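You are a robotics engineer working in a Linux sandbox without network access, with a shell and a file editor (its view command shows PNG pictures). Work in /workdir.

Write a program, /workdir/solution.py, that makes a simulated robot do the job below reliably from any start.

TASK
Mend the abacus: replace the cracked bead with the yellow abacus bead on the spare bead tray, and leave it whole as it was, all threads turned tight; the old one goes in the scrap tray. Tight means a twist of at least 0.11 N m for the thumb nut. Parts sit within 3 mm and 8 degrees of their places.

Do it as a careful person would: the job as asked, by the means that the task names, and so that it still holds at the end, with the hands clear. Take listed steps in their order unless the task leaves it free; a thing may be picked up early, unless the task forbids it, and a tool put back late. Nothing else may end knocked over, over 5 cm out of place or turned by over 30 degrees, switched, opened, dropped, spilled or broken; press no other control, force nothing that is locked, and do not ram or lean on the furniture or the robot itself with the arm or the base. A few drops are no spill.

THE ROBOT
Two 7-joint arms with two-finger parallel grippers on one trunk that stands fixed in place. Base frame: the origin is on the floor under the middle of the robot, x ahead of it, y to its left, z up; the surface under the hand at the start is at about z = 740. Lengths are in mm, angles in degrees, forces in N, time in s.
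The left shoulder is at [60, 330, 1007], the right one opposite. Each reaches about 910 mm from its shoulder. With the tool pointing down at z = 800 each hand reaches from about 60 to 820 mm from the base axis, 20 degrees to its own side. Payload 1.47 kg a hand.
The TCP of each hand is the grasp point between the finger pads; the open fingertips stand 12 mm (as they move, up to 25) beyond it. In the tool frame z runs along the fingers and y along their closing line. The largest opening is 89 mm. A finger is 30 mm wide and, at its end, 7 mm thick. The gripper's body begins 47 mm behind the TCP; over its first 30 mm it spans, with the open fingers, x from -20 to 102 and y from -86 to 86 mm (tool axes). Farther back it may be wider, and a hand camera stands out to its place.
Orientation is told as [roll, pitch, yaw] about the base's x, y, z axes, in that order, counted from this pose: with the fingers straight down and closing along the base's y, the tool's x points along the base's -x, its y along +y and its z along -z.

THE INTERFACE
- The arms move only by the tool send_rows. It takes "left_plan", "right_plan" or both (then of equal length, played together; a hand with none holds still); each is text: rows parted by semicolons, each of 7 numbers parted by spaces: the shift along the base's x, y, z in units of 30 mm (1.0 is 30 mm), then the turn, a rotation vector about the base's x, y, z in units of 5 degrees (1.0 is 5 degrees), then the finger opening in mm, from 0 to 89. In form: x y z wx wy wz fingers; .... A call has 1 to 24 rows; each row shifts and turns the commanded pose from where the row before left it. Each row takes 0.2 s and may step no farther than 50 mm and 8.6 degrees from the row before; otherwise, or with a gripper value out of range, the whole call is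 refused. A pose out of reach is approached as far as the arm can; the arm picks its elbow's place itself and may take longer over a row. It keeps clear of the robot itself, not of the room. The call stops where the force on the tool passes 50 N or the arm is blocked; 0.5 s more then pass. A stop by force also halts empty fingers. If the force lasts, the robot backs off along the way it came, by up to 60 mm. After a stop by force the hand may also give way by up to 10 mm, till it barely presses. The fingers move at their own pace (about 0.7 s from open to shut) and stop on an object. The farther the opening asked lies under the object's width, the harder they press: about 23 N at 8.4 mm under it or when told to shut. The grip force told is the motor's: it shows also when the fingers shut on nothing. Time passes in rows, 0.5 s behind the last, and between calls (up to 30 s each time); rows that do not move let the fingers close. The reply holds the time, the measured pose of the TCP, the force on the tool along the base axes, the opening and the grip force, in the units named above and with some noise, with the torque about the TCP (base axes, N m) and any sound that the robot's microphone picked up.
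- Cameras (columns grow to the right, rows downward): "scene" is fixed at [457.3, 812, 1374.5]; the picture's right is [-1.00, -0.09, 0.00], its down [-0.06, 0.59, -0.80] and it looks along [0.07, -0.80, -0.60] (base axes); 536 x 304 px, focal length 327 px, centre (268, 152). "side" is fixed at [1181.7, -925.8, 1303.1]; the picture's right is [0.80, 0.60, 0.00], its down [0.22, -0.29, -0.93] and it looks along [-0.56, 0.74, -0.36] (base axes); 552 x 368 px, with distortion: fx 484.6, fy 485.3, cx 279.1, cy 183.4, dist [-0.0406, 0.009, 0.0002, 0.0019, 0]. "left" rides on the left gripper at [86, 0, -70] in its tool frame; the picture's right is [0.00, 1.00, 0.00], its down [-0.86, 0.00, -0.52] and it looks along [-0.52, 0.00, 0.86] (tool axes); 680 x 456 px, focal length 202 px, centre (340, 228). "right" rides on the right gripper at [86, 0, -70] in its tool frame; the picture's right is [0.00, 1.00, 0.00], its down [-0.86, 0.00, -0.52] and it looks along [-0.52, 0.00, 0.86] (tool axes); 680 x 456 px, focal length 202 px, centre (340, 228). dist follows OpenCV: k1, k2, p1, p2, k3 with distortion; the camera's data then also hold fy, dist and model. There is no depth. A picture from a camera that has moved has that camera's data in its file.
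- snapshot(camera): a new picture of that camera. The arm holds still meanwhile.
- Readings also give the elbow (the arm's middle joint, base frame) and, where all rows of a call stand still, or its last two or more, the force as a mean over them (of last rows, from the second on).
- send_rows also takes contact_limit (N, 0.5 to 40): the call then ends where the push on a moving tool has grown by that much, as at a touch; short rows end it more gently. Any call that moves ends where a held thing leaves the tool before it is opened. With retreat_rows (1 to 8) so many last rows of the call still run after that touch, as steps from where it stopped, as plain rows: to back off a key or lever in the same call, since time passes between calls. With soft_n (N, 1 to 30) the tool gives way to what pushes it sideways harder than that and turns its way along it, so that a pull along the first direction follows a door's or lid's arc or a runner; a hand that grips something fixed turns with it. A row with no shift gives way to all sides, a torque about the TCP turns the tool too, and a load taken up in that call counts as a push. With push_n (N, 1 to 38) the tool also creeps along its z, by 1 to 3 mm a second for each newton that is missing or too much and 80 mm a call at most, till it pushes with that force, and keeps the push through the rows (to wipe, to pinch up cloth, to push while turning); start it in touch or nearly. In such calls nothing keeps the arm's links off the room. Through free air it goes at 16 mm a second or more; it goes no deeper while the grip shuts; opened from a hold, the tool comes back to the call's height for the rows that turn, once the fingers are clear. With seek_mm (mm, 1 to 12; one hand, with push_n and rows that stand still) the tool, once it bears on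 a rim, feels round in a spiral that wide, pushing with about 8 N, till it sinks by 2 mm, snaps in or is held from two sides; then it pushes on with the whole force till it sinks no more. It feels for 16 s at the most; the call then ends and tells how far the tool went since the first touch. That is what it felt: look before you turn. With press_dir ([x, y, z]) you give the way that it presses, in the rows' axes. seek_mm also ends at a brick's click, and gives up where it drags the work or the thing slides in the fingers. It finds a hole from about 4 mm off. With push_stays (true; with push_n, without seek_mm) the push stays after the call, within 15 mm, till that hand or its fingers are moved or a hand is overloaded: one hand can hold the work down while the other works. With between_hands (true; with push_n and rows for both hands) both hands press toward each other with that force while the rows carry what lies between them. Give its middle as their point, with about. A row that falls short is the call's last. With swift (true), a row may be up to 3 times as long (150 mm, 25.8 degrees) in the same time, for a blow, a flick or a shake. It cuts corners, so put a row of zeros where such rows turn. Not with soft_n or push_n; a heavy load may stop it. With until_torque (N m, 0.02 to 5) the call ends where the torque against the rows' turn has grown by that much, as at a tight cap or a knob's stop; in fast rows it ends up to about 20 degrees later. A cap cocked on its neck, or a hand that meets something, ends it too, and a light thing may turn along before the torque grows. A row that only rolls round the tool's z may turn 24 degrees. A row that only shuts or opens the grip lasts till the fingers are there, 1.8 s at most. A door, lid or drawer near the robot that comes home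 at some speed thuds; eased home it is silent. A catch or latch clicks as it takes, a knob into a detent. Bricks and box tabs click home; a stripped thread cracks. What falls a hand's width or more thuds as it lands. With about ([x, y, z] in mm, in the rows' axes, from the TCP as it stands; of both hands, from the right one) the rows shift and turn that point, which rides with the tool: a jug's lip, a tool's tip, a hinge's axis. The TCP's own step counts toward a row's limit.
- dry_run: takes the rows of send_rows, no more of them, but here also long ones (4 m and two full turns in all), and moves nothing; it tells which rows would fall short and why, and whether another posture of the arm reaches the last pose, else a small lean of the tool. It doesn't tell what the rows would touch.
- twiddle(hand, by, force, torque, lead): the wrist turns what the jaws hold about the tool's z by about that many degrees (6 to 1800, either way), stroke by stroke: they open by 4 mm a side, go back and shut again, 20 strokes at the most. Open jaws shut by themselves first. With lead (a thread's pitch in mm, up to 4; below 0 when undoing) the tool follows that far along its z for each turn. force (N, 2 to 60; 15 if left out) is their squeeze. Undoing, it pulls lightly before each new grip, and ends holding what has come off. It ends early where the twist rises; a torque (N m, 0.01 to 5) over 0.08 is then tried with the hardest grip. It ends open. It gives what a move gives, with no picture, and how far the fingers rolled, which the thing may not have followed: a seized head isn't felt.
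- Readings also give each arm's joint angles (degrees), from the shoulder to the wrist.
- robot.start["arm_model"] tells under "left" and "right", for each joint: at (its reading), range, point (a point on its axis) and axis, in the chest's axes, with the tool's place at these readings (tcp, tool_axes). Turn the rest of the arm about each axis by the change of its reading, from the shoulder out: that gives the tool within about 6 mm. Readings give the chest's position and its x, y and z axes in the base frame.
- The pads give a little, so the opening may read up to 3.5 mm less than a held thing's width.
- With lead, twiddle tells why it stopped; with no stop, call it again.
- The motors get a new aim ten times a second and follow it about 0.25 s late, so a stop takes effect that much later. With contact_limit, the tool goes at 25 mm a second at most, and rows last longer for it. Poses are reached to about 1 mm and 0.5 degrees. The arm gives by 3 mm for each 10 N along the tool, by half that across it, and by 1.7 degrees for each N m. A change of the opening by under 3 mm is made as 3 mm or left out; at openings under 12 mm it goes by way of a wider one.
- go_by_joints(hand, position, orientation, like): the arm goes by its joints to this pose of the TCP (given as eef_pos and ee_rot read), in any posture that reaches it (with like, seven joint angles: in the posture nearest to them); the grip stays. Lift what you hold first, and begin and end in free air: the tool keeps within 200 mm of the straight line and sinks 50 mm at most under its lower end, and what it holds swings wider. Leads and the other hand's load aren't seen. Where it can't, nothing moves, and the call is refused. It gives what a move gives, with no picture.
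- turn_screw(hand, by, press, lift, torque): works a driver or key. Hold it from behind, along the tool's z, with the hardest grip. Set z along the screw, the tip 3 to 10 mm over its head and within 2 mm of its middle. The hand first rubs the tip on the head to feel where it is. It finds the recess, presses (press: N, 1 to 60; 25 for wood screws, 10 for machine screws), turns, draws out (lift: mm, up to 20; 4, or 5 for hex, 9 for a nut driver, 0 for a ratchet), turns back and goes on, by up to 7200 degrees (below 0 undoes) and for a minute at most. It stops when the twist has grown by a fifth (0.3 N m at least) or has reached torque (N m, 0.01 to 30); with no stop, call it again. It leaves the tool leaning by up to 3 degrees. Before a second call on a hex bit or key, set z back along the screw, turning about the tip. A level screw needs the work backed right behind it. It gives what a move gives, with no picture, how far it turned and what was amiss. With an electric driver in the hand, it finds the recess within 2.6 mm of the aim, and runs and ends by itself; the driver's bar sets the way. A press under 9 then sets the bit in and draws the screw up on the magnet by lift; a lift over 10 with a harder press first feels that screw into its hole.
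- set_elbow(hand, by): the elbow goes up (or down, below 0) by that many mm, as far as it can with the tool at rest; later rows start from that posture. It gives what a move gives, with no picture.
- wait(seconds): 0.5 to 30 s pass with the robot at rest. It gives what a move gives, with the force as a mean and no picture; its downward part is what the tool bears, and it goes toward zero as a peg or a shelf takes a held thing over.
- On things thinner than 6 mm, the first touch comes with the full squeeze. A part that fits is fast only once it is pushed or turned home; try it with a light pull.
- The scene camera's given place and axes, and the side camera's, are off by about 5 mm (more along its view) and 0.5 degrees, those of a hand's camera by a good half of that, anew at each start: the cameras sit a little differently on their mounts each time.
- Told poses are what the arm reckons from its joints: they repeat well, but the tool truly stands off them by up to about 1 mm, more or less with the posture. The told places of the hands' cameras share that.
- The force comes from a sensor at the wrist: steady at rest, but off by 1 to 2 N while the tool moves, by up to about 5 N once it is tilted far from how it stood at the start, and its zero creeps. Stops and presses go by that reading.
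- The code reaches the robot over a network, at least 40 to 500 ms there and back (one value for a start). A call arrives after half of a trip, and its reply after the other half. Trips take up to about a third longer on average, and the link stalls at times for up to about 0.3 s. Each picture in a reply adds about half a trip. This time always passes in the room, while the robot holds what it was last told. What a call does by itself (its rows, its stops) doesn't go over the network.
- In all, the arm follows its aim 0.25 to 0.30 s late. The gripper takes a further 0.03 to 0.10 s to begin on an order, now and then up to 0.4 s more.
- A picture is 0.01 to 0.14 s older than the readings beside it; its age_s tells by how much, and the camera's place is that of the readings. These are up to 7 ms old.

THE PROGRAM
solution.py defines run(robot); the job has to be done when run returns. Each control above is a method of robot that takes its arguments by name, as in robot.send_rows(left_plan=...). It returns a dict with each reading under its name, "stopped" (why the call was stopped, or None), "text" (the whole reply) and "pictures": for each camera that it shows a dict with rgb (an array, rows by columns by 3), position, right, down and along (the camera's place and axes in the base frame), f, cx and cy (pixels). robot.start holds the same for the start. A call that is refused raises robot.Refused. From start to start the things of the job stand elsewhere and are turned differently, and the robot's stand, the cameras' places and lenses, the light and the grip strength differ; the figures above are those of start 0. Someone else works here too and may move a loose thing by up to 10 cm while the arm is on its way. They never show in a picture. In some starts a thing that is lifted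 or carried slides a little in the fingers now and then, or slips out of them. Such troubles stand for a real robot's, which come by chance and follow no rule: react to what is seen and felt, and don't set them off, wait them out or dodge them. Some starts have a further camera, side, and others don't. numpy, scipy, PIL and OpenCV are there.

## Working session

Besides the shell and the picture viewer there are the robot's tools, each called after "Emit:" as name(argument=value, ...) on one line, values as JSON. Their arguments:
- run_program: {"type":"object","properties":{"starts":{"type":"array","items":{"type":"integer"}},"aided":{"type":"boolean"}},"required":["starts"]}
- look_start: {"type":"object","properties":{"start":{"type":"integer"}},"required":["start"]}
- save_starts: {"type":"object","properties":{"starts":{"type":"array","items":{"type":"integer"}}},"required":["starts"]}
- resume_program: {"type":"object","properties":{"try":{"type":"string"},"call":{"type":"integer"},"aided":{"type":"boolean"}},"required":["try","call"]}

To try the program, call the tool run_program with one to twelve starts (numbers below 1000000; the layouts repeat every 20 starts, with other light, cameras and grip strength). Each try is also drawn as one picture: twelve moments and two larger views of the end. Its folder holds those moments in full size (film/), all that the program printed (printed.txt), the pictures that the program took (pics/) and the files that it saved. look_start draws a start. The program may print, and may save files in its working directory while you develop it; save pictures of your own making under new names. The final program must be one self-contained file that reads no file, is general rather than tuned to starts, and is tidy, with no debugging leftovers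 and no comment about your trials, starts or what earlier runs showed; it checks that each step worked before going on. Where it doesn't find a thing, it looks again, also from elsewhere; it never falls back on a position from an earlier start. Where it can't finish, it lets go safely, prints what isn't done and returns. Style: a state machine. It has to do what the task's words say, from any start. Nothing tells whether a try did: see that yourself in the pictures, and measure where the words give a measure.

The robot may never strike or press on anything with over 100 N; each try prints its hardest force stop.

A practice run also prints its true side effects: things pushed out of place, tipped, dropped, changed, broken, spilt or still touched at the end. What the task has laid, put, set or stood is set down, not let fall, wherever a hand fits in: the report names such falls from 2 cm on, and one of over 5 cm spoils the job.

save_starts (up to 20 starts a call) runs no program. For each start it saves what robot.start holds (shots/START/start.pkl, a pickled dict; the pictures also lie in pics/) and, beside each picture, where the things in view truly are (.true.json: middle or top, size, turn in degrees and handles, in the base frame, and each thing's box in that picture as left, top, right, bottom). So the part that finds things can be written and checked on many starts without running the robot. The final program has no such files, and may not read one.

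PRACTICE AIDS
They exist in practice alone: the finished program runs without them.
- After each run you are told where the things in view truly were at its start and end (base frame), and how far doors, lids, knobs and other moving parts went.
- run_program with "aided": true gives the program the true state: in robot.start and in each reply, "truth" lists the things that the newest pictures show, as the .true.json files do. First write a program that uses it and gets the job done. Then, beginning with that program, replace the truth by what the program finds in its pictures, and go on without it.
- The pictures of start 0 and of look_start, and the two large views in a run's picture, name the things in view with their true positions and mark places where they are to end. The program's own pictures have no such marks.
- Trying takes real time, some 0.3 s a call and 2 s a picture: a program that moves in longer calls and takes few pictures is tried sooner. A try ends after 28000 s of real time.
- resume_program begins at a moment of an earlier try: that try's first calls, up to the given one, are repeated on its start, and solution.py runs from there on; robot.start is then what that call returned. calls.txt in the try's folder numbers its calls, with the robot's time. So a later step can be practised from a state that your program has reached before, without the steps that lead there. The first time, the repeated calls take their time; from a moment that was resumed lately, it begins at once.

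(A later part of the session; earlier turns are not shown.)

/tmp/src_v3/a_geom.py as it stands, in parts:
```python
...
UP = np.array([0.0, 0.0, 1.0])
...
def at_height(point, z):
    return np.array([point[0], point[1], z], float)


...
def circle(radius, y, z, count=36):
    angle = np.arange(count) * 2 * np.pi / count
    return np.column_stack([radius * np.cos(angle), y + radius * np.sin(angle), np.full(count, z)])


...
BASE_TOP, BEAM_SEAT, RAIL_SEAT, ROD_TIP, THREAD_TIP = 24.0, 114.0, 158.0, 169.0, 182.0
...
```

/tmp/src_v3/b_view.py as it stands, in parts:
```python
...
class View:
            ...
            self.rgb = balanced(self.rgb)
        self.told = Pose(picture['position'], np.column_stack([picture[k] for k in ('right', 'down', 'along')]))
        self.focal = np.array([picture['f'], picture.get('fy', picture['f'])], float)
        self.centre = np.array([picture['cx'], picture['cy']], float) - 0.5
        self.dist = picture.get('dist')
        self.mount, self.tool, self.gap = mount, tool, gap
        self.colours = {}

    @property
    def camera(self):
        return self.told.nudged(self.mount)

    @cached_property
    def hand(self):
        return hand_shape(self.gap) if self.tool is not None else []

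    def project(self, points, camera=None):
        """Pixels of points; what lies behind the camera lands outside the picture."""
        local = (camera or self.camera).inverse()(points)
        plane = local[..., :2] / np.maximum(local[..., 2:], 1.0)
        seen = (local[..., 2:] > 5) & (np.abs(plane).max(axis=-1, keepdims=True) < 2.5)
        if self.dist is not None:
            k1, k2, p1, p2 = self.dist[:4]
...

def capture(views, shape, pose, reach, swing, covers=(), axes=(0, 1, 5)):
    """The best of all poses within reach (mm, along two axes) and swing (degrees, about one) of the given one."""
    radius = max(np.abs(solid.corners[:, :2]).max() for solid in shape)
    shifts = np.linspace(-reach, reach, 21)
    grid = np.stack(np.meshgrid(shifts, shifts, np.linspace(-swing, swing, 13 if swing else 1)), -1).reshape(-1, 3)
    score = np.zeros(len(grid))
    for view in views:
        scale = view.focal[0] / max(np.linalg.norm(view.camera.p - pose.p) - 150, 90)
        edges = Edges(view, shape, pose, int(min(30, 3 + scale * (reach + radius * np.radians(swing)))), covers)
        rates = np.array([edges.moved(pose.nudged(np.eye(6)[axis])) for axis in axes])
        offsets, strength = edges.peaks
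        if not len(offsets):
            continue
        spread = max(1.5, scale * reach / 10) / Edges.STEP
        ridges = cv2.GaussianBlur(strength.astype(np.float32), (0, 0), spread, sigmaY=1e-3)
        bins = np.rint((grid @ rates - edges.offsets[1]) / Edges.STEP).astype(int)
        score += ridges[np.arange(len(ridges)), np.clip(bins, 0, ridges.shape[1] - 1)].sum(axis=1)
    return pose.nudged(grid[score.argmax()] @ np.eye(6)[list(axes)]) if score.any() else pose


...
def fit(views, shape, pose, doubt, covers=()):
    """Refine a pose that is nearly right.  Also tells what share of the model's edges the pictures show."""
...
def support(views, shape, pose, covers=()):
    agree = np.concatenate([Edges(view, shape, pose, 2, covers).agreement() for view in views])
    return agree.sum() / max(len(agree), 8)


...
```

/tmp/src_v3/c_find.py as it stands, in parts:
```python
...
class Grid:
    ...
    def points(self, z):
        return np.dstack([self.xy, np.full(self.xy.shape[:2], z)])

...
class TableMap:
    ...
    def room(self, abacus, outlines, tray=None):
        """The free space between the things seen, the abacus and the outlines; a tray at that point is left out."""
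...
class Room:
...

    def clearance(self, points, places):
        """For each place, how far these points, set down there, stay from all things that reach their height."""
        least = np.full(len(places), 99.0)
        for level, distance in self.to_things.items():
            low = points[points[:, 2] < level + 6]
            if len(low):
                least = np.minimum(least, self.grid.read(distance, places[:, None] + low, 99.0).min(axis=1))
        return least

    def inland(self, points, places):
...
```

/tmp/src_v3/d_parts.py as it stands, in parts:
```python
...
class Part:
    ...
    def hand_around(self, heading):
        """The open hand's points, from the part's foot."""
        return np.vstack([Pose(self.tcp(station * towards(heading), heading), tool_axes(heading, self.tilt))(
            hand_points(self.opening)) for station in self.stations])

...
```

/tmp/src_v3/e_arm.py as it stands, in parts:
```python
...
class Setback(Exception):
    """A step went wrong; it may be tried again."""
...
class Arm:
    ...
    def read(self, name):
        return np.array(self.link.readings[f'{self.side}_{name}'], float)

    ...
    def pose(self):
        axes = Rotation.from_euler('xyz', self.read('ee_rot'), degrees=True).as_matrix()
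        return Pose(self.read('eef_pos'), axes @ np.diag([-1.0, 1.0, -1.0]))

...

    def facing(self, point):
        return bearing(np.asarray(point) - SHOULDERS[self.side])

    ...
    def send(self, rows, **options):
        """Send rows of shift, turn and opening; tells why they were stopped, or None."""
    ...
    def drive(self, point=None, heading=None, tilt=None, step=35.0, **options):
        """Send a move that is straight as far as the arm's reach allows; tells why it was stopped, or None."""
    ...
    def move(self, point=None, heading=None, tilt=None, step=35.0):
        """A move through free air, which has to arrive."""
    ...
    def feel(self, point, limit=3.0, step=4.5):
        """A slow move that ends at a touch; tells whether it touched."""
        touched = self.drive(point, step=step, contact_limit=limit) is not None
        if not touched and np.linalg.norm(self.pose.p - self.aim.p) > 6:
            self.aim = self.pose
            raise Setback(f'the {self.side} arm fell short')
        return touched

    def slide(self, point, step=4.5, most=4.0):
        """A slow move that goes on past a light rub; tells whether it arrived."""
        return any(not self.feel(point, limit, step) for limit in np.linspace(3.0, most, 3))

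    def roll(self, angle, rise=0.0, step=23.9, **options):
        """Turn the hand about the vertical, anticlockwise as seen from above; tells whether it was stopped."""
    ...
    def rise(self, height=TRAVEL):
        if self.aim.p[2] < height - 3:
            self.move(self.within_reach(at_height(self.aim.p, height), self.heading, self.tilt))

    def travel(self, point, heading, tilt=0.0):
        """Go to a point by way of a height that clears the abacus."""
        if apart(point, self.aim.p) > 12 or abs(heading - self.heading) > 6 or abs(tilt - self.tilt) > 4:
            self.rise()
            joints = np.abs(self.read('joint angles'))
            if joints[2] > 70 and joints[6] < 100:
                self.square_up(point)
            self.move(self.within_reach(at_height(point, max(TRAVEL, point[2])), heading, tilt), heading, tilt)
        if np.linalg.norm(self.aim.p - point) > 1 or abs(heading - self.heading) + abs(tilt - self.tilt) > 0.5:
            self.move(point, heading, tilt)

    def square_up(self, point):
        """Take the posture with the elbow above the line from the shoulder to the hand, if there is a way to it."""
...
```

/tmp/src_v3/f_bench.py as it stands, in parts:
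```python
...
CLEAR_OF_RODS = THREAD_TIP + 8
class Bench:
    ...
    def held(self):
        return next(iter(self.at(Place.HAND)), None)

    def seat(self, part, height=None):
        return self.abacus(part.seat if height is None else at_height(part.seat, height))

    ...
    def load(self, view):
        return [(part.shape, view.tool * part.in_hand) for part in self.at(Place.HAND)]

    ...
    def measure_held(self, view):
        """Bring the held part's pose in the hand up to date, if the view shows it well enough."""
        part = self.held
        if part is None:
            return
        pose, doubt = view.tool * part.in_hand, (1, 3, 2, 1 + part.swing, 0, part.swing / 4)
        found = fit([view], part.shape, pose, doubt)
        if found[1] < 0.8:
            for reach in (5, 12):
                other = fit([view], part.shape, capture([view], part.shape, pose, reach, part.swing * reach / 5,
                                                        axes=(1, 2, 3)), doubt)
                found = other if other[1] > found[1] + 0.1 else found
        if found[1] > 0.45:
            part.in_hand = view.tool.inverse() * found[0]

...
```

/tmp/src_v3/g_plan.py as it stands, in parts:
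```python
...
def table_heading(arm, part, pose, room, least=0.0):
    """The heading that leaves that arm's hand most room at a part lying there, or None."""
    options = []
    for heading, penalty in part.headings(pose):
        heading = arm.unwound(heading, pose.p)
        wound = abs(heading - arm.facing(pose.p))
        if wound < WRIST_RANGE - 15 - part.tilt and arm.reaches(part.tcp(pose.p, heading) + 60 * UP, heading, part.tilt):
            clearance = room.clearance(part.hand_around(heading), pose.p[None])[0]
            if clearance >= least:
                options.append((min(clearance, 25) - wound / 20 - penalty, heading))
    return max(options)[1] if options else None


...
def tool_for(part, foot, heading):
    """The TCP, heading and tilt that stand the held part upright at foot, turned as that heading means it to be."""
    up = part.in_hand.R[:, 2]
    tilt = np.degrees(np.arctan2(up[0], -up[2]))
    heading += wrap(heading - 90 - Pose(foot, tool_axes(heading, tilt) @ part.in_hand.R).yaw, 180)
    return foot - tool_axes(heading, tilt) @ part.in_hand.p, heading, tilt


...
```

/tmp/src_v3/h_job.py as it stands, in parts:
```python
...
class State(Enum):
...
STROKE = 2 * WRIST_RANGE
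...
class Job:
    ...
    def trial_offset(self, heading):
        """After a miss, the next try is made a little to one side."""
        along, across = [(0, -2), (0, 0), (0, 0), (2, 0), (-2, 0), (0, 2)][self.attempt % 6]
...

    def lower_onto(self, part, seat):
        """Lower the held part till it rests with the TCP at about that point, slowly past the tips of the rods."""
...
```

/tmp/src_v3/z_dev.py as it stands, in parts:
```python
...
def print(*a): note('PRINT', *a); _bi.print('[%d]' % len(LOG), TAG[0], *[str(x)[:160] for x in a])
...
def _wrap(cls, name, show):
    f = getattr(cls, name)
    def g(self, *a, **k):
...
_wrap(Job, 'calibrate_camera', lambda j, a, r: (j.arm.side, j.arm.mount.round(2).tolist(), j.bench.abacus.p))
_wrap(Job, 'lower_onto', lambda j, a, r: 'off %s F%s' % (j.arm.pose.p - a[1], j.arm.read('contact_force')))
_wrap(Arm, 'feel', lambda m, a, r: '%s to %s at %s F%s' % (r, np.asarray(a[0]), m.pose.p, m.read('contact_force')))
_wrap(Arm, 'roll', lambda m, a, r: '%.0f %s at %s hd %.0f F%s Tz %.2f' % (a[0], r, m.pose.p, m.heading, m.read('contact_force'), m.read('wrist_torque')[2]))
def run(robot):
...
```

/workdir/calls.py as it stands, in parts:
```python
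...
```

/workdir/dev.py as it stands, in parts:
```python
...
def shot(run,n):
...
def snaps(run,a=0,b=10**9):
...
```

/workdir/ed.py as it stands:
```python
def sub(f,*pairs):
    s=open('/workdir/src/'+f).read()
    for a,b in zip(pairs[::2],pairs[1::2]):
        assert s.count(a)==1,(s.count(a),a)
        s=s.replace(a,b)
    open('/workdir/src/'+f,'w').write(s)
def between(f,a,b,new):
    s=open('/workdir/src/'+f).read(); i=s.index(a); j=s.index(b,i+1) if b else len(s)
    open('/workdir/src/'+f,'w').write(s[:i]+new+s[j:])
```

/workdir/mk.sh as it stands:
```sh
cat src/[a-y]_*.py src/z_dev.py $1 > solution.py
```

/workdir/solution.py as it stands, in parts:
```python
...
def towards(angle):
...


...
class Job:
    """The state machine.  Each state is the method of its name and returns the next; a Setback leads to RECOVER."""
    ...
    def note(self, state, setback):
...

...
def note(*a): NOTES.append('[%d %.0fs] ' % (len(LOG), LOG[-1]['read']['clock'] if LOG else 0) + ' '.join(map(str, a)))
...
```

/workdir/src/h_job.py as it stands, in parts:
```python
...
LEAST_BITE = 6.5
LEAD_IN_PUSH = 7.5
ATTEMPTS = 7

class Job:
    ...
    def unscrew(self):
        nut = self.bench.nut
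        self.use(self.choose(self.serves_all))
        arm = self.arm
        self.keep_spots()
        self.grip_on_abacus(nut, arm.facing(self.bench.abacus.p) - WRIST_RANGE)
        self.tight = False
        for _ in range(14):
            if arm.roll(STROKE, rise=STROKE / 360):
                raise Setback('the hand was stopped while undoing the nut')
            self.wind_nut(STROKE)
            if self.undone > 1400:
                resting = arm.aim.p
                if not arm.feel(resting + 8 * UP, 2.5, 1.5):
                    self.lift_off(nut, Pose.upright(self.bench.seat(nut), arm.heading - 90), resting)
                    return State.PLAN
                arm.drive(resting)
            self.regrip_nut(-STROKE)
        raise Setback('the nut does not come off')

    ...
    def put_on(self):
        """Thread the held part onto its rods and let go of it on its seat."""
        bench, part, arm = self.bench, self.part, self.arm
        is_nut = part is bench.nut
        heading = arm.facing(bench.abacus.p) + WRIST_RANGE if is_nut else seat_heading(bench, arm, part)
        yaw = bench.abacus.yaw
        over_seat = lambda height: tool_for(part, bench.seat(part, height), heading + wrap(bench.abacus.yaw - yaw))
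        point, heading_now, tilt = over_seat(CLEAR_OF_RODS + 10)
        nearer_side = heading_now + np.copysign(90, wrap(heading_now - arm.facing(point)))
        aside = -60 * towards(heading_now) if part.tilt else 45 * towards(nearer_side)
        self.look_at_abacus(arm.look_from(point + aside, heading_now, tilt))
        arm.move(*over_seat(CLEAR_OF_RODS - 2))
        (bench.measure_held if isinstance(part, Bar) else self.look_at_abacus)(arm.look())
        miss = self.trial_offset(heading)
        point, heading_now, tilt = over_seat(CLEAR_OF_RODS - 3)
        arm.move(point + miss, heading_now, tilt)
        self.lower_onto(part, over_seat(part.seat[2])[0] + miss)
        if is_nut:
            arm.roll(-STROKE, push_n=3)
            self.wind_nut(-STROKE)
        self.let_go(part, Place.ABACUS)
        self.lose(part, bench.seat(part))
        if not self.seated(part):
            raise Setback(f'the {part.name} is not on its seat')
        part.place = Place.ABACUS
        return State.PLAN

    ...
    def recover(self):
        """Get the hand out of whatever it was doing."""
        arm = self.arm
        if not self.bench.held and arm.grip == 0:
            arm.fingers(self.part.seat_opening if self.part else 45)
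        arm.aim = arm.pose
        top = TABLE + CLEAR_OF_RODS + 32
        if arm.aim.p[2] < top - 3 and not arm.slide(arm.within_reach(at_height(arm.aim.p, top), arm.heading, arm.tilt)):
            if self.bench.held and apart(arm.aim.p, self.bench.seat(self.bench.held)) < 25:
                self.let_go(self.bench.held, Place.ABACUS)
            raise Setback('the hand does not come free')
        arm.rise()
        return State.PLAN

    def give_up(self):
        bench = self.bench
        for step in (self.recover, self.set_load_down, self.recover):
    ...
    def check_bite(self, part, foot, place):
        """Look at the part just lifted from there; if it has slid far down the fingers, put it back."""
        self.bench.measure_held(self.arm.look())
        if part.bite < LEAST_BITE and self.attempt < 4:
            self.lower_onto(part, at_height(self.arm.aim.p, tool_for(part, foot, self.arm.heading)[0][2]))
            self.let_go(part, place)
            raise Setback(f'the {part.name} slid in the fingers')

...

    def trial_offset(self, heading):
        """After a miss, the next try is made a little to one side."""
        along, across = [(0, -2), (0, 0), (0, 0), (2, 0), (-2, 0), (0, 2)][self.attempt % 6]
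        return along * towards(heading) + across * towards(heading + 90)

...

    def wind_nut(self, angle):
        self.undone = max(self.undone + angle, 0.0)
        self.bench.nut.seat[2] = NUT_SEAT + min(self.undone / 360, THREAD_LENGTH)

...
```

Emit:
resume_program(try="015_start76", call=336)

```text
start 76: the program ran to its end; ended at 583 s after 22 calls; force stops 0; side effects: abacus red is still touched; picture: runs/016_start76/film.png
truly, at the start (base frame, mm): abacus base middle [438.0, -2.0, 830.0], turned -69.0 degrees; blue abacus bead middle [420.0, 45.0, 773.0], turned -69.0 degrees; blue abacus bead middle [420.0, 45.0, 791.0], turned -69.0 degrees; blue abacus bead middle [420.0, 45.0, 809.0], turned -69.0 degrees; blue abacus bead middle [420.0, 45.0, 827.0], turned -69.0 degrees; yellow abacus bead middle [438.0, -2.0, 773.0], turned -69.0 degrees; yellow abacus bead middle [438.0, -2.0, 791.0], turned -69.0 degrees; yellow abacus bead middle [438.0, -2.0, 809.0], turned -69.0 degrees; yellow abacus bead middle [461.0, 339.0, 753.0], turned -105.0 degrees; green abacus bead middle [456.0, -48.0, 773.0], turned -69.0 degrees; green abacus bead middle [456.0, -48.0, 791.0], turned -69.0 degrees; green abacus bead middle [456.0, -48.0, 809.0], turned -69.0 degrees; green abacus bead middle [456.0, -48.0, 827.0], turned -69.0 degrees; abacus beam middle [438.0, -2.0, 860.0], turned -69.0 degrees; red abacus bead middle [420.0, 45.0, 875.0], turned -69.0 degrees; red abacus bead middle [438.0, -2.0, 875.0], turned -69.0 degrees
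truly, at the end (base frame, mm): abacus base middle [439.0, -1.0, 830.0], turned -67.0 degrees; blue abacus bead middle [419.0, 45.0, 773.0], turned -67.0 degrees; blue abacus bead middle [419.0, 45.0, 791.0], turned -67.0 degrees; blue abacus bead middle [419.0, 45.0, 809.0], turned -67.0 degrees; blue abacus bead middle [419.0, 45.0, 827.0], turned -67.0 degrees; yellow abacus bead middle [439.0, -1.0, 773.0], turned -67.0 degrees; yellow abacus bead middle [439.0, -1.0, 791.0], turned -67.0 degrees; yellow abacus bead middle [439.0, -1.0, 809.0], turned -67.0 degrees; yellow abacus bead middle [438.0, -1.0, 827.0], turned -83.0 degrees; green abacus bead middle [458.0, -47.0, 773.0], turned -67.0 degrees; green abacus bead middle [458.0, -47.0, 791.0], turned -67.0 degrees; green abacus bead middle [458.0, -47.0, 809.0], turned -67.0 degrees; green abacus bead middle [458.0, -47.0, 827.0], turned -67.0 degrees; abacus beam middle [439.0, -1.0, 860.0], turned -67.0 degrees; red abacus bead middle [627.0, 13.0, 761.0], turned -45.0 degrees; red abacus bead middle [439.0, -2.0, 938.0], turned -67.0 degrees
start [438.   -3.1 939.5] [ -0.1   0.4 112.6] [ 0.6 -0.3 -0.4] [0.05, 0.09, 0.01] 33.7 545.0
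(0, 0) False [439.4  -1.2 924.1] [  0.   -0.1 112.6] [0.4 0.  0.5] [0.0, 0.08, 0.02] 33.7 548.4
(1.8, 0) True [439.4  -2.8 931.1] [  0.   -0.1 112.6] [-0.3 -0.1  0. ] [0.06, -0.01, 0.0] 33.7 553.3
  soft [438.8  -1.9 928.7] [  0.   -0.1 112.6] [ 0.  -0.7  0.9] [0.11, 0.01, 0.03] 33.7 555.2
     nt angles: [28.6, -31.5, -42.4, 120.2, -20.8, 84.4, -120.1] right_elbow: [-29.1, -418.9, 1277.0] left joints allow a turn about the tool's z of: [150.0, -200.0] chest position: [0.1, -0.1, 1007.0] chest axes: [[1.0, 0.0, 0.0], [0.0, 1.0, 0.0], [0.0, 0.0, 1.0]]
  soft [438.8  -1.8 918.2] [  0.   -0.1 112.6] [-0.6 -0.2  0.5] [0.05, -0.08, 0.0] 33.7 557.0
(-1.8, 0) True [437.7  -0.3 929.6] [  0.   -0.1 112.6] [ 2.  -1.9 -0.9] [-0.02, 0.04, 0.0] 33.7 562.1
  soft [438.   -1.  920.3] [  0.   -0.1 112.6] [ 0.6 -0.6  0.5] [0.06, 0.03, 0.01] 33.7 564.0
     nt angles: [28.6, -31.5, -42.4, 120.2, -20.8, 84.4, -120.1] right_elbow: [-29.1, -418.9, 1277.0] left joints allow a turn about the tool's z of: [150.0, -200.0] chest position: [0.1, -0.1, 1007.0] chest axes: [[1.0, 0.0, 0.0], [0.0, 1.0, 0.0], [0.0, 0.0, 1.0]]
(0, 1.8) True [440.4  -0.4 931.6] [  0.   -0.1 112.6] [-0.6 -0.5  0.5] [0.06, 0.0, 0.01] 33.7 568.8
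  soft [439.8  -1.1 931.2] [  0.    0.1 112.6] [-1.  -1.2  3.9] [0.07, 0.03, 0.01] 33.7 570.6
     s: [28.6, -31.5, -42.4, 120.2, -20.8, 84.4, -120.1] right_elbow: [-29.1, -418.9, 1277.0] left joints allow a turn about the tool's z of: [150.0, -200.0] chest position: [-0.0, -0.1, 1007.0] chest axes: [[1.0, 0.0, 0.0001], [0.0, 1.0, 0.0], [-0.0001, 0.0, 1.0]]
  soft [439.5  -0.7 926.6] [  0.    0.  112.6] [-0.7 -2.   0.9] [0.02, 0.01, 0.01] 33.7 572.5
(2.8, 0) True [439.7  -3.2 931.8] [  0.   -0.1 112.6] [-0.1  0.   0.1] [0.04, 0.04, 0.0] 33.7 577.0
  soft [439.2  -2.9 931.4] [ -0.1   0.  112.6] [-0.9  0.7  4.1] [0.03, 0.05, 0.01] 33.7 578.9
     s: [28.6, -31.5, -42.4, 120.2, -20.8, 84.4, -120.1] right_elbow: [-29.1, -418.9, 1277.0] left joints allow a turn about the tool's z of: [150.0, -200.0] chest position: [-0.0, -0.1, 1007.0] chest axes: [[1.0, 0.0, 0.0001], [0.0, 1.0, 0.0], [-0.0001, 0.0, 1.0]]
  soft [439.2  -2.1 925.8] [  0.   -0.1 112.6] [-0.1  0.9  0.7] [0.06, 0.05, 0.0] 33.7 580.7
```

```bash
cd /workdir; python3 calls.py 015_start62 3 30 j | grep -v snap | cut -c1-230; python3 calls.py 015_start68 428 452 j | grep -v snap | cut -c1-230; python3 - <<'E'
import pickle
d=pickle.load(open('/workdir/shots/0/start.pkl','rb')); print(d['arm_model']['left'])
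E
```

```text
3 send 2r d[ 41.9 -34.3 -30.4] w[ -9.7 -11.7   0.2] g89  -> [ 564.3  -89.1 1038.9] [ -0.3  15.1 140.4] F [-0.1  0.5 -0.8] Tz0.00 gap 89.0 [40 24  0 78  0 63  0] 
5 send 1r d[ 4.9 -5.5  0.3] w[-0.   0.1 -0.2] g89  -> [ 569.6  -94.7 1040. ] [ -0.3  15.1 140.4] F [ 0.2  0.2 -0.4] Tz0.01 gap 89.0 [40 26  0 75  0 64  0] 
7 send 16r d[  0.   -0.2 -40. ] w[  11.9   -2.5 -125.1] g89  -> [569.2 -95.4 999.9] [ 0.1  0.1 15.1] F [0.3 0.1 0. ] Tz0.00 gap 89.0 [  32   46   19   46  -13   90 -120] 
9 send 11r d[  0.1   0.  -15. ] w[-26.5  18.4  80. ] g89  -> [569.9 -94.9 984.6] [ 0.2 35.1 95.3] F [ 0.7  0.9 -0.5] Tz-0.03 gap 89.0 [ 15  24  21  94  27  44 -68] 
11 send 13r d[-0.1 -0.1  0.1] w[20.2 24.2 90. ] g89  -> [569.5 -95.1 984.6] [  -0.1    0.  -175. ] F [ 0.  -0.1  0.3] Tz0.00 gap 89.0 [42 44 -5 51  3 85 44] 
13 send 11r d[ 0.  -0.  15.1] w[-0. -0. 80.] g89  -> [ 569.9  -95.6 1000.3] [  0.   -0.1 -94.8] F [-0.2  0.1  0. ] Tz0.00 gap 89.0 [ 47  46 -16  47  12  89 121] 
15 send 1r d[0. 0. 0.] w[0. 0. 0.] g50  -> [ 569.8  -95.5 1000. ] [  0.   -0.1 -94.9] F [0.1 0.  0.1] Tz-0.01 gap 49.9 [ 47  45 -16  47  12  89 120] 
16 send 16r d[-119.7  -74.6   59.9] w[   8.5  -18.8 -121.6] g50  -> [ 449.9 -170.6 1059.6] [  0.1  25.  143.7] F [ 0.5  0.3 -0.5] Tz0.00 gap 49.9 [ 54  13   0  95 -10  49  23] 
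18 send 9r d[-40.  290.2   0.1] w[ 0.  -0.  14.7] g50  -> [ 409.3  119.5 1058.3] [  0.   25.1 158.1] F [ 0.   0.3 -0.1] Tz0.00 gap 49.9 [ 46 -33 -11 140 -16  49  22] 
20 send 8r d[ 20.2 260.2   0.5] w[ 0.   0.  27.1] g50  -> [ 430.3  379.8 1059.6] [   0.3   25.2 -174.5] F [-0.8  0.3  0.2] Tz-0.05 gap 49.9 [ 27 -46 -27 144 -28  55  20] 
22 send 7r d[-20.1 220.1   0.1] w[ 0.1  0.1 21. ] g50  -> [ 410.3  598.5 1060.1] [   0.1   25.  -153.6] F [-0.9  0.1  0.1] Tz-0.05 gap 49.9 [ 17 -39 -46 133 -33  53  14] 
24 send 1r d[0. 0. 0.] w[0. 0. 0.] g44  -> [ 410.2  599.5 1060. ] [   0.1   25.  -153.6] F [-0.6 -0.2  0.1] Tz-0.04 gap 44.2 [ 17 -39 -46 133 -33  53  13] 
25 send 24r d[ 137.4 -595.4  -63.3] w[  12.2    5.3 -185.3] g44  -> [546.5   4.  997.6] [ 0.   3.5 21.4] F [0.2 0.  0.1] Tz0.01 gap 44.2 [ 167  -44 -109   78  -38   87 -103] 
26 send 4r d[ 22.9 -99.2 -10.6] w[  0.3  -3.5 -30.9] g44  -> [556.  -36.7 993. ] [-0.3  2.3  7.9] F [ 0.1 -0.2  0.1] Tz0.01 gap 44.2 [ 175  -61  -92   66  -61  100 -108] 
27 send 3r d[ 14.4 -58.4  -6.9] w[  0.3  -2.3 -17.7] g44  -> [556.5 -37.  993.4] [-0.2  2.3  8.1] F [ 0.2 -0.1  0.1] Tz0.00 gap 44.2 [ 176  -61  -92   66  -61  101 -108] 
28 send 3r d[ 13.9 -58.1  -7.3] w[  0.2  -2.3 -17.9] g44  -> [556.4 -37.1 993.3] [-0.2  2.3  8. ] F [0.1 0.  0. ] Tz0.00 gap 44.2 [ 176  -61  -92   66  -61  101 -108] 
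29 send 3r d[ 14.  -58.   -7.2] w[  0.2  -2.3 -17.8] g44  -> [557.5 -36.8 993.3] [-0.2  1.8  8.1] F [0.1 0.1 0.2] Tz0.00 gap 44.2 [ 175  -60  -94   66  -59   99 -109] 
30 send 3r d[ 12.9 -58.3  -7.2] w[  0.2  -1.8 -17.9] g44  -> [557.3 -36.9 993.1] [-0.2  1.8  8. ] F [ 0.  -0.1  0.2] Tz0.00 gap 44.2 [ 175  -60  -93   66  -59   99 -109] 
428 send 8r d[  0.   0. -12.] w[0. 0. 0.] g0 {'contact_limit': 3.0} -> [570.   40.7 924.2] [ 0.1  0.1 88.5] F [-0.6 -0.1  1. ] Tz-0.01 gap 28.0 [ 20  25  12  92  -5  64 -59] stopped in row 6 (left hand): the force on the tool chan
429 send 1r d[0. 0. 0.] w[0. 0. 0.] g46  -> [570.   40.8 924.1] [ 0.1  0.  88.5] F [-0.7  0.1  0.6] Tz-0.01 gap 45.5 [ 20  25  12  92  -5  64 -59] 
430 send 5r d[ 0.  0. 22.] w[0. 0. 0.] g46 {'contact_limit': np.float64(3.0)} -> [569.9  41.2 946.3] [ 0.1  0.1 88.5] F [-0.7  0.6  0.6] Tz0.00 gap 45.5 [ 20  24  12  89  -5  67 -59] 
431 send 1r d[ 0.   0.  13.9] w[0. 0. 0.] g46  -> [570.   40.4 959.4] [ 0.2  0.  88.5] F [-0.7  0.4  0.4] Tz-0.01 gap 45.5 [ 20  24  12  88  -5  69 -59] 
432 send 1r d[ 0.2  0.1 25.2] w[0. 0. 0.] g46  -> [569.6  40.6 984.8] [ 0.2  0.  88.5] F [-0.4  0.5  0.5] Tz-0.01 gap 45.5 [ 20  23  12  85  -5  73 -59] 
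434 send 1r d[0. 0. 0.] w[0. 0. 0.] g44  -> [569.9  40.6 985.2] [ 0.1  0.  88.5] F [-0.6  0.3  0.7] Tz-0.01 gap 45.5 [ 20  23  12  84  -5  73 -59] 
435 send 10r d[-99.2 138.5   0.1] w[-0.  -0.1 76.5] g44  -> [470.6 179.  984.8] [ -0.2  -0.1 164.9] F [-0.8  0.3  0.6] Tz-0.01 gap 45.5 [ 16  -7   4 121   0  66   5] 
437 send 1r d[19.9 -3.7  0.1] w[-0.1 -0.   0. ] g44  -> [491.5 175.  985.4] [ -0.2  -0.1 164.9] F [-0.3  0.2  0.7] Tz-0.01 gap 45.5 [ 16  -3   4 117   0  66   5] 
438 send 5r d[  -0.2    0.1 -154.1] w[-0.1 -0.   0. ] g44  -> [497.9 174.3 840.5] [  0.3   2.2 165.3] F [ 4.1  1.7 12.5] Tz0.18 gap 45.5 [ 15   8   4 130  -1  39   6] 
439 send 24r d[  0.   0. 108.] w[0. 0. 0.] g44 {'contact_limit': np.float64(3.0)} -> [491.6 175.  844.3] [  0.    0.6 165.1] F [-0.5  0.4  1.4] Tz-0.01 gap 45.5 [ 15   8   5 130  -1  42   6] stopped in row 5 (left hand): the force
440 send 24r d[  0.    0.  104.6] w[0. 0. 0.] g44 {'contact_limit': np.float64(3.5)} -> [490.9 175.4 950.2] [ -0.1  -0.1 165.2] F [-0.3  0.2  0.7] Tz-0.01 gap 45.5 [ 15  -1   5 121   0  60   5] 
441 send 3r d[ 0.   0.  13.1] w[0. 0. 0.] g44 {'contact_limit': np.float64(3.5)} -> [490.7 175.2 963.8] [ -0.1  -0.1 165.1] F [-0.8  0.6  0.5] Tz-0.01 gap 45.5 [ 15  -2   5 120   0  62   5] 
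442 send 1r d[ 0.   0.  21.2] w[0. 0. 0.] g44  -> [490.2 175.4 984.2] [ -0.2  -0.1 165.2] F [-0.5  0.7  0.7] Tz-0.01 gap 45.5 [ 15  -3   5 117   0  66   5] 
443 send 1r d[-19.2   5.4   0.2] w[-0.2 -0.1 -0.1] g44  -> [471.7 180.7 983.8] [ -0.2  -0.1 165.1] F [-0.5  0.5  0.8] Tz-0.02 gap 45.5 [ 15  -7   5 121   0  65   5] 
445 send 1r d[19.5 -5.4  0.4] w[-0.1 -0.  -0. ] g44  -> [491.8 175.2 985.4] [  0.1   0.  164.9] F [-0.3  0.3  0.5] Tz-0.01 gap 45.5 [ 15  -3   5 117   0  66   4] 
446 send 5r d[  -0.3    0.  -154.1] w[ 0. -0.  0.] g44  -> [495.9 173.7 840.1] [  0.4   2.7 164.9] F [ 0.4  0.5 13.1] Tz0.02 gap 45.5 [ 15   8   5 131  -1  38   5] 
447 send 24r d[  0.    0.  104.5] w[0. 0. 0.] g44 {'contact_limit': np.float64(3.0)} -> [495.6 173.8 840.3] [  0.4   2.7 164.9] F [-0.7  0.5  1.5] Tz-0.01 gap 45.5 [ 15   8   5 131  -1  38   5] stopped in row 2 (left hand): the fo
448 send 24r d[  0.    0.  104.3] w[0. 0. 0.] g44 {'contact_limit': np.float64(3.5)} -> [495.2 173.8 943.5] [  0.3   2.6 164.9] F [-0.9  0.5  0.7] Tz-0.02 gap 45.5 [ 14  -2   5 124   0  56   4] 
449 send 4r d[ 0.   0.  17.4] w[0. 0. 0.] g44 {'contact_limit': np.float64(3.5)} -> [495.3 173.9 960.9] [  0.3   2.6 164.9] F [-0.9  0.3  0.6] Tz-0.01 gap 45.5 [ 14  -3   5 122   0  58   4] 
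450 send 1r d[ 0.  0. 23.] w[0. 0. 0.] g44  -> [495.  173.7 983.7] [  0.3   2.6 164.9] F [-0.4  0.5  0.4] Tz-0.01 gap 45.5 [ 14  -4   5 119   1  62   4] 
451 send 3r d[ 0.   0.  85.4] w[0. 0. 0.] g44  -> [ 495.2  173.8 1069.2] [  0.3   2.5 164.9] F [-0.4  0.6 -0.3] Tz-0.01 gap 45.5 [ 14  -6   5 107   1  76   4] 
452 send 10r d[-105.5  326.3    0.2] w[ 1.   2.4 -0. ] g44  -> [ 388.8  499.7 1069. ] [  0.    0.2 164.7] F [-0.8  0.5  0.4] Tz-0.01 gap 45.5 [ -2 -23 -21 121  -8  80 -35] 
{'at': [51.92, -31.63, -17.27, 119.63, -8.96, 90.9, -143.06], 'range': [[-175.0, 175.0], [-116.0, 118.0], [-175.0, 175.0], [-3.0, 181.0], [-175.0, 175.0], [-95.0, 178.0], [-175.0, 175.0]], 'point': [[60.0, 330.0, 0.0], [60.0, 330.0, 0.0], [-34.8, 450.9, 249.5], [3.8, 427.0, 275.8], [283.8, 231.3, 357.2], [283.8, 231.3, 357.2], [344.5, 185.7, 260.1]], 'axis': [[0.0, 0.0, -1.0], [0.7872, 0.6168, 0.0], [0.3234, -0.4128, -0.8515], [0.5958, 0.7879, -0.1557], [-0.7989, 0.6013, -0.0143], [0.6013, 0.799, 0.0001], [0.0011, -0.001, 1.0]], 'slides': [False, False, False, False, False, False, False], 'tcp': [344.3, 185.9, 110.3], 'tool_axes': [[-1.0, 0.0004, 0.0011], [0.0004, 1.0, 0.001], [-0.0011, 0.001, -1.0]]}
```

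```bash
cd /workdir; cat > t20.py <<'E'
import pickle,glob,numpy as np
import matplotlib
E
cat > t20.py <<'E'
import pickle,glob,numpy as np,cv2
im=np.full((720,1400,3),255,'u1')
from collections import Counter
for d in sorted(glob.glob('runs/01[25]_*')):
    L=pickle.load(open(d+'/log.pkl','rb')); out=[]; gb=0
    for n,k in enumerate(L):
        A=k['args']; h='right' if 'right_plan' in A or A.get('hand')=='right' else 'left'
        if k['control'] not in('send_rows','go_by_joints'): continue
        j=np.array(k['read'][h+'_joint angles']); p=np.array(k['read'][h+'_eef_pos']); s=1 if h=='left' else -1
        face=np.degrees(np.arctan2(p[1]-330*s,p[0]-60))
        gb+=k['control']=='go_by_joints'
        cv2.circle(im,(int(350+j[2]*2),int(360-j[1]*3)),2,(0,0,255) if d[-2:] in('62','72') else (0,0,0),-1)
        cv2.circle(im,(int(1050+(j[0]+face*s)*2),int(360-j[1]*3)),2,(0,0,255) if d[-2:] in('62','72') else (0,0,0),-1)
        out.append((abs(j[2]),j[0],n+1))
    o=np.array(out); print(d[5:],'gbj',gb,'max|j3| %.0f max j1 %.0f share>35: %.2f'%(o[:,0].max(),o[:,1].max(),(o[:,0]>35).mean()))
for x in(350,1050):
    cv2.line(im,(x,0),(x,720),(200,0,0))
    for a in range(-150,151,30): cv2.putText(im,str(a),(x+2*a-10,710),0,0.4,(200,0,0))
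for a in range(-90,91,30): cv2.putText(im,str(a),(0,360-3*a),0,0.4,(200,0,0))
cv2.line(im,(0,360),(1400,360),(200,0,0)); cv2.imwrite('v/a.png',im)
E
python3 t20.py
```

```text
012_start40 gbj 2 max|j3| 75 max j1 61 share>35: 0.11
012_start41 gbj 2 max|j3| 82 max j1 76 share>35: 0.15
012_start42 gbj 6 max|j3| 171 max j1 158 share>35: 0.31
012_start43 gbj 1 max|j3| 46 max j1 82 share>35: 0.06
012_start44 gbj 1 max|j3| 130 max j1 126 share>35: 0.10
012_start46 gbj 2 max|j3| 77 max j1 61 share>35: 0.07
012_start47 gbj 3 max|j3| 126 max j1 161 share>35: 0.19
012_start50 gbj 1 max|j3| 61 max j1 77 share>35: 0.17
012_start53 gbj 4 max|j3| 52 max j1 59 share>35: 0.10
012_start54 gbj 2 max|j3| 84 max j1 107 share>35: 0.16
012_start55 gbj 2 max|j3| 51 max j1 80 share>35: 0.20
012_start58 gbj 2 max|j3| 86 max j1 100 share>35: 0.25
015_start62 gbj 1 max|j3| 109 max j1 176 share>35: 0.50
015_start63 gbj 1 max|j3| 50 max j1 51 share>35: 0.07
015_start65 gbj 2 max|j3| 127 max j1 176 share>35: 0.15
015_start68 gbj 4 max|j3| 131 max j1 105 share>35: 0.23
015_start69 gbj 1 max|j3| 52 max j1 57 share>35: 0.07
015_start71 gbj 2 max|j3| 102 max j1 88 share>35: 0.27
015_start72 gbj 1 max|j3| 111 max j1 176 share>35: 0.48
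015_start74 gbj 3 max|j3| 104 max j1 113 share>35: 0.30
015_start76 gbj 1 max|j3| 49 max j1 87 share>35: 0.12
015_start77 gbj 2 max|j3| 132 max j1 96 share>35: 0.26
015_start78 gbj 2 max|j3| 117 max j1 111 share>35: 0.53
015_start79 gbj 2 max|j3| 114 max j1 96 share>35: 0.16
```

View /workdir/v/a.png

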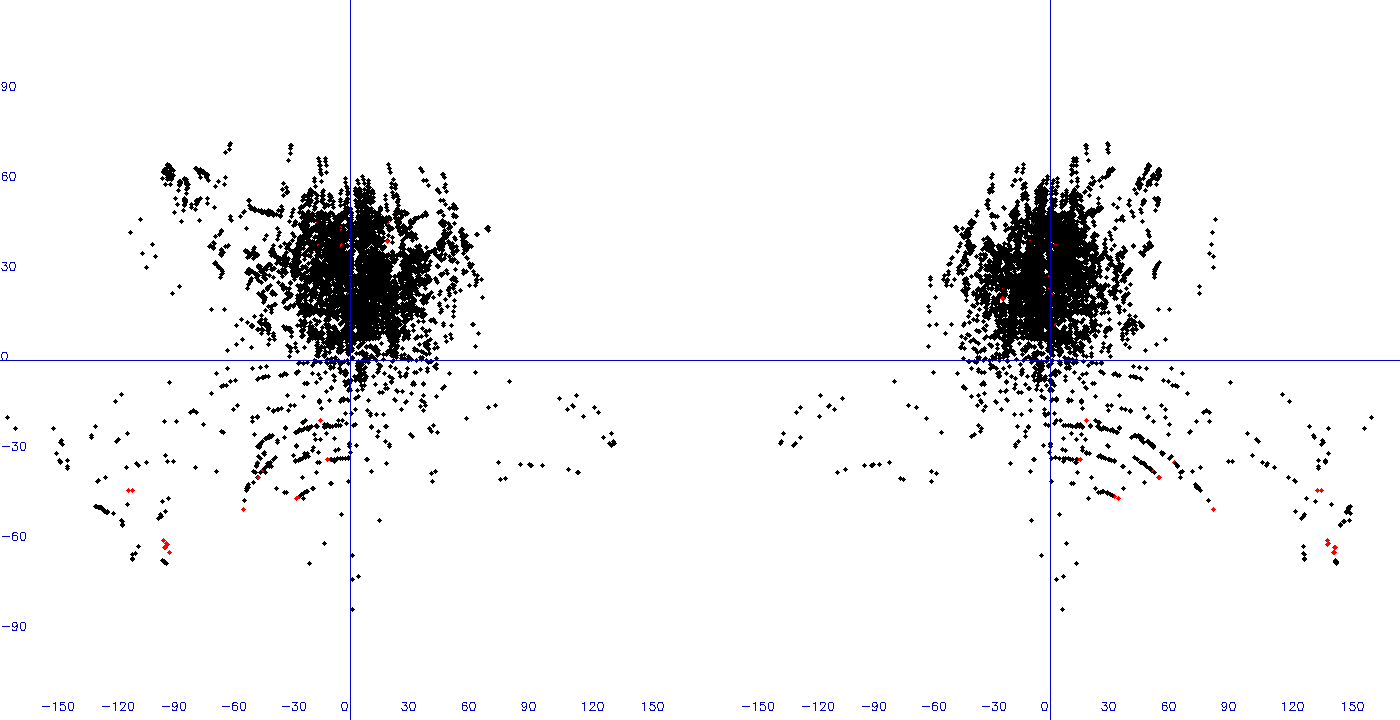

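```bash
cd /workdir; cat > /tmp/p1.py <<'E'
from ed import *
sub('e_arm.py', '''    def facing(self, point):''', '''    @property
    def awkward(self):
        """Whether the elbow has swung far to one side, from where the arm may run into the end of a joint."""
        joints = self.read('joint angles')
        return abs(joints[2]) > (30 if joints[1] < 0 else 70 if abs(joints[6]) < 100 else 100)

    def facing(self, point):''',
'''            joints = np.abs(self.read('joint angles'))
            if joints[2] > 70 and joints[6] < 100:
''', '''            if self.awkward:
''',
'''    def slide(self, point, step=4.5, most=4.0):
        """A slow move that goes on past a light rub; tells whether it arrived."""
        return any(not self.feel(point, limit, step) for limit in np.linspace(3.0, most, 3))
''', '''    def slide(self, point):
        """A slow move that goes on past a light rub; tells whether it arrived."""
        return any(not self.feel(point, limit) for limit in (3.0, 3.5, 4.0))

    def ease_down(self):
        """Press down and give way to the sides, so that a part caught on the tip of a rod centres itself."""
        self.send([(np.zeros(3), np.zeros(3), self.grip)] * 5, push_n=5, soft_n=1, press_dir=[0, 0, -1])
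        self.aim = self.pose
''')
sub('b_view.py', '''def capture(views, shape, pose, reach, swing, covers=(), axes=(0, 1, 5)):
    """The best of all poses within reach (mm, along two axes) and swing (degrees, about one) of the given one."""
''', '''def capture(views, shape, pose, reach, swing, covers=(), axes=(0, 1, 5)):
    """The best of all poses within reach (mm, along the first axes) and swing (degrees, about the last) of this one."""
''', '''    shifts = np.linspace(-reach, reach, 21)
    grid = np.stack(np.meshgrid(shifts, shifts, np.linspace(-swing, swing, 13 if swing else 1)), -1).reshape(-1, 3)
''', '''    steps = [np.linspace(-reach, reach, 21)] * (len(axes) - 1) + [np.linspace(-swing, swing, 13 if swing else 1)]
    grid = np.stack(np.meshgrid(*steps), -1).reshape(-1, len(axes))
''')
between('f_bench.py', '''        pose, doubt = view.tool * part.in_hand''', '''        if found[1] > 0.45:''', '''        pose, doubt = view.tool * part.in_hand, (1, 2 if part.tilt else 0.5, 4, 1 + part.swing, 0, part.swing / 4)
        found = fit([view], part.shape, pose, doubt)
        for reach, axes in ((10, (2, 3)), (5, (1, 2, 3)), (12, (1, 2, 3))):
            if found[1] < 0.8:
                rough = capture([view], part.shape, pose, reach, part.swing * reach / 5, axes=axes)
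                other = fit([view], part.shape, rough, doubt)
                found = other if other[1] > found[1] + 0.1 else found
''')
sub('c_find.py', '''    def clearance(self, points, places):
        """For each place, how far these points, set down there, stay from all things that reach their height."""
        least = np.full(len(places), 99.0)
        for level, distance in self.to_things.items():
            low = points[points[:, 2] < level + 6]
            if len(low):
                least = np.minimum(least, self.grid.read(distance, places[:, None] + low, 99.0).min(axis=1))
        return least
''', '''    def clearances(self, points, places):
        """For each level and place, how far these points, set down there, stay from the things of that level."""
        return np.array([self.grid.read(distance, places[:, None] + points[points[:, 2] < level + 6], 99.0).min(axis=1)
                         for level, distance in self.to_things.items()])

    def clearance(self, points, places):
        return self.clearances(points, places).min(axis=0)
''')
sub('g_plan.py', '''            clearance = room.clearance(part.hand_around(heading), pose.p[None])[0]
            if clearance >= least:
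                options.append((min(clearance, 25) - wound / 20 - penalty, heading))
''', '''            clearances = room.clearances(part.hand_around(heading), pose.p[None]).clip(max=25)
            if clearances.min() >= least:
                options.append((clearances.min() + clearances[1:].sum() / 2 - wound / 20 - penalty, heading))
''')
sub('h_job.py', 'LEAD_IN_PUSH = 7.5\n', '',
'''            if arm.roll(STROKE, rise=STROKE / 360):
''', '''            if arm.roll(STROKE, push_n=3):
''', '''                if not arm.feel(resting + 8 * UP, 2.5, 1.5):
''', '''                if not arm.feel(resting + 8 * UP, 2.5, 1.5) or arm.pose.p[2] > resting[2] + 1.4 \\
                        and arm.slide(resting + 8 * UP):
''', '''                arm.drive(resting)
''', '',
'''        is_nut = part is bench.nut
''', '''        if self.attempt % 3 == 0:
            return State.PARK
        is_nut = part is bench.nut
''', '''        """Thread the held part onto its rods and let go of it on its seat."""
''', '''        """Thread the held part onto its rods and let go of it on its seat.  After two misses it is taken up afresh."""
''', '''over_seat(CLEAR_OF_RODS + 10)
''', '''over_seat(CLEAR_OF_RODS + 18)
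''', '''        arm.move(*over_seat(CLEAR_OF_RODS - 2))
''', '''        arm.move(*over_seat(CLEAR_OF_RODS + 18))
        arm.move(*over_seat(CLEAR_OF_RODS - 2))
''', '''        miss = self.trial_offset(heading)
        point, heading_now, tilt = over_seat(CLEAR_OF_RODS - 3)
        arm.move(point + miss, heading_now, tilt)
        self.lower_onto(part, over_seat(part.seat[2])[0] + miss)
''', '''        arm.move(*over_seat(CLEAR_OF_RODS - 3))
        self.lower_onto(part, over_seat(part.seat[2])[0][2])
''', '''            self.lower_onto(part, at_height(self.arm.aim.p, tool_for(part, foot, self.arm.heading)[0][2]))
''', '''            self.lower_onto(part, tool_for(part, foot, self.arm.heading)[0][2])
''', '''        arm.rise()
        return State.PLAN
''', '''        arm.rise()
        if arm.awkward:
            arm.square_up(arm.aim.p)
        return State.PLAN
''')
between('h_job.py', '    def trial_offset', '    def wind_nut', '''    def lower_onto(self, part, level):
        """Lower the held part till it rests with the TCP at about that level, slowly past the tips of the rods."""
        arm = self.arm
        above = lambda: arm.pose.p[2] - level
        for goal, step, catches in ((max(RAIL_SEAT - part.seat[2], 4), 2.0, 4), (4, 4.5, 3), (-8, 1.5, 2)):
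            while above() > goal + 1.5 and arm.feel(at_height(arm.aim.p, level + goal), step=step):
                if above() < (1.5 if catches else 4.5 if part is self.bench.nut else 6):
                    return
                if not catches:
                    raise Setback(f'the {part.name} stopped {above():.0f} mm short')
                arm.ease_down()
                catches -= 1
        raise Setback(f'the {part.name} did not come to rest')

''')
sub('z_dev.py', '''(j.arm.pose.p - a[1], j''', '''(j.arm.pose.p[2] - a[1], j''', '''_wrap(Arm, 'roll',''', '''_wrap(Arm, 'ease_down', lambda m, a, r: 'EASE at %s rot %s F%s' % (m.pose.p, m.read('ee_rot'), m.read('contact_force')))
_wrap(Arm, 'square_up', lambda m, a, r: 'SQUARE %s' % m.read('joint angles'))
_wrap(Arm, 'roll',''')
E
PYTHONPATH=. python3 /tmp/p1.py; grep -n "clearance(" src/*.py; cat > t21.py <<'E'
from dev import *
import sys
def replay(run,a,b):
    ih=None; out=[]
    for n in snaps(run,a,b):
        v,bn=shot(run,n)
        if not bn.held: continue
        if ih is not None: bn.held.in_hand=ih
        t=time.time(); bn.measure_held(v); ih=bn.held.in_hand; out.append('%d %s s%.2f'%(n,ih.p.round(1),support([v],bn.held.shape,v.tool*ih)))
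    print(run,' | '.join(out))
replay('015_start76',329,393); replay('015_start71',300,316); replay('015_start78',355,368); replay('015_start78',430,470); replay('012_start42',160,172); replay('015_start74',268,280);replay('012_start47',410,460)
E
python3 t21.py
```

```text
src/c_find.py:183:    def clearance(self, points, places):
src/g_plan.py:29:def spot_clearance(part, room, places, heading):
src/g_plan.py:31:    return np.minimum(room.clearance(np.vstack([outline, part.hand_around(heading)]), places),
src/g_plan.py:38:    places = places[(room.clearance(np.zeros((1, 3)), places) > 20) & (room.inland(np.zeros((1, 3)), places) > 30)]
src/g_plan.py:49:                clearance = spot_clearance(part, room, places[usable], heading)
src/g_plan.py:73:    cost = np.where((room.clearance(base, places) > 6) & (room.inland(base, places) > 3), cost_of(shifts), np.inf)
src/h_job.py:167:            if spot_clearance(part, bench.room(part), foot[None], heading)[0] > 4:
015_start76 329 [-0.6  0.1 15.3] s1.00 | 333 [-0.6  0.2 11.8] s0.93 | 335 [-0.6  0.  12.1] s0.95 | 344 [-0.6  0.2 13. ] s0.93 | 346 [-0.6 -0.1 12. ] s0.93 | 355 [-0.6 -0.1  8.5] s0.95 | 357 [-1.8 -0.5  8.8] s0.86 | 366 [-1.7 -0.3  8.6] s0.80 | 368 [-1.7 -0.6  8.5] s0.95 | 373 [ 0.3 -0.1  6.9] s0.86 | 376 [0.2 0.1 6.8] s0.89 | 378 [ 0.2 -0.1  6.7] s0.91 | 383 [ 0.2 -0.   3.5] s0.78 | 386 [0.2 0.1 2.5] s0.78 | 393 [0.2 0.2 1.4] s0.83
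015_start71 303 [ 0.6 -0.3 16. ] s0.98 | 307 [ 0.6 -0.4 15.6] s0.98 | 309 [ 0.5 -0.5 12.7] s0.95
015_start78 356 [-0.1  0.5 16.2] s1.00 | 360 [-0.1  0.1 13. ] s0.74 | 362 [-0.1  0.1 13.2] s0.91
015_start78 433 [ 0.2  0.3 27.1] s0.96 | 437 [ 0.1  0.4 24.9] s0.63 | 439 [ 0.1  0.3 26.7] s0.84 | 448 [ 0.   0.6 26.9] s0.84 | 450 [-1.5  0.6 29.4] s0.65 | 460 [-3.   0.8 32.9] s0.72 | 462 [-3.1  0.9 32.1] s0.55
012_start42 165 [-0.1 -0.3 18.9] s0.98 | 168 [ 0.   0.4 11.7] s0.91
015_start74 272 [ 0.5  0.4 25.3] s0.92 | 276 [ 0.1  0.5 29.4] s0.98 | 278 [-0.3  0.7 29.1] s0.97
012_start47 416 [-0.   0.1 26.6] s0.86 | 420 [ 0.   0.2 27.5] s0.84 | 422 [ 3.   0.3 25. ] s0.86 | 430 [ 2.9  0.1 27.8] s0.90 | 432 [ 2.9  0.1 25.7] s0.89 | 440 [ 2.8  0.3 25.7] s0.86 | 442 [ 2.7  0.1 25. ] s0.84
```

```bash
cd /workdir; cat > /tmp/p2.py <<'E'
from ed import *
sub('f_bench.py', '''        for reach, axes in ((10, (2, 3)), (5, (1, 2, 3)), (12, (1, 2, 3))):
            if found[1] < 0.8:
''', '''        for enough, reach, axes in ((0.8, 10, (2, 3)), (0.6, 5, (1, 2, 3)), (0.6, 12, (1, 2, 3))):
            if found[1] < enough:
''')
E
PYTHONPATH=. python3 /tmp/p2.py; cat > x1.py <<'E'
_lo = Job.lower_onto; _rs = np.random.RandomState(int(_tm.time()) % 1000)
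def _off(self, part, level):
    arm = self.arm; d = 1.8 * towards(_rs.uniform(0, 360)); note('OFFSET', d, 'hd', arm.heading)
    if TAG[0].startswith('put_on'): arm.move(arm.aim.p + d, arm.heading + _rs.choice([-0.6, 0.6]), arm.tilt)
    return _lo(self, part, level)
Job.lower_onto = _off
E
sh mk.sh x1.py; python3 -c "import ast;ast.parse(open('solution.py').read())"
```

```text
(no output)
```

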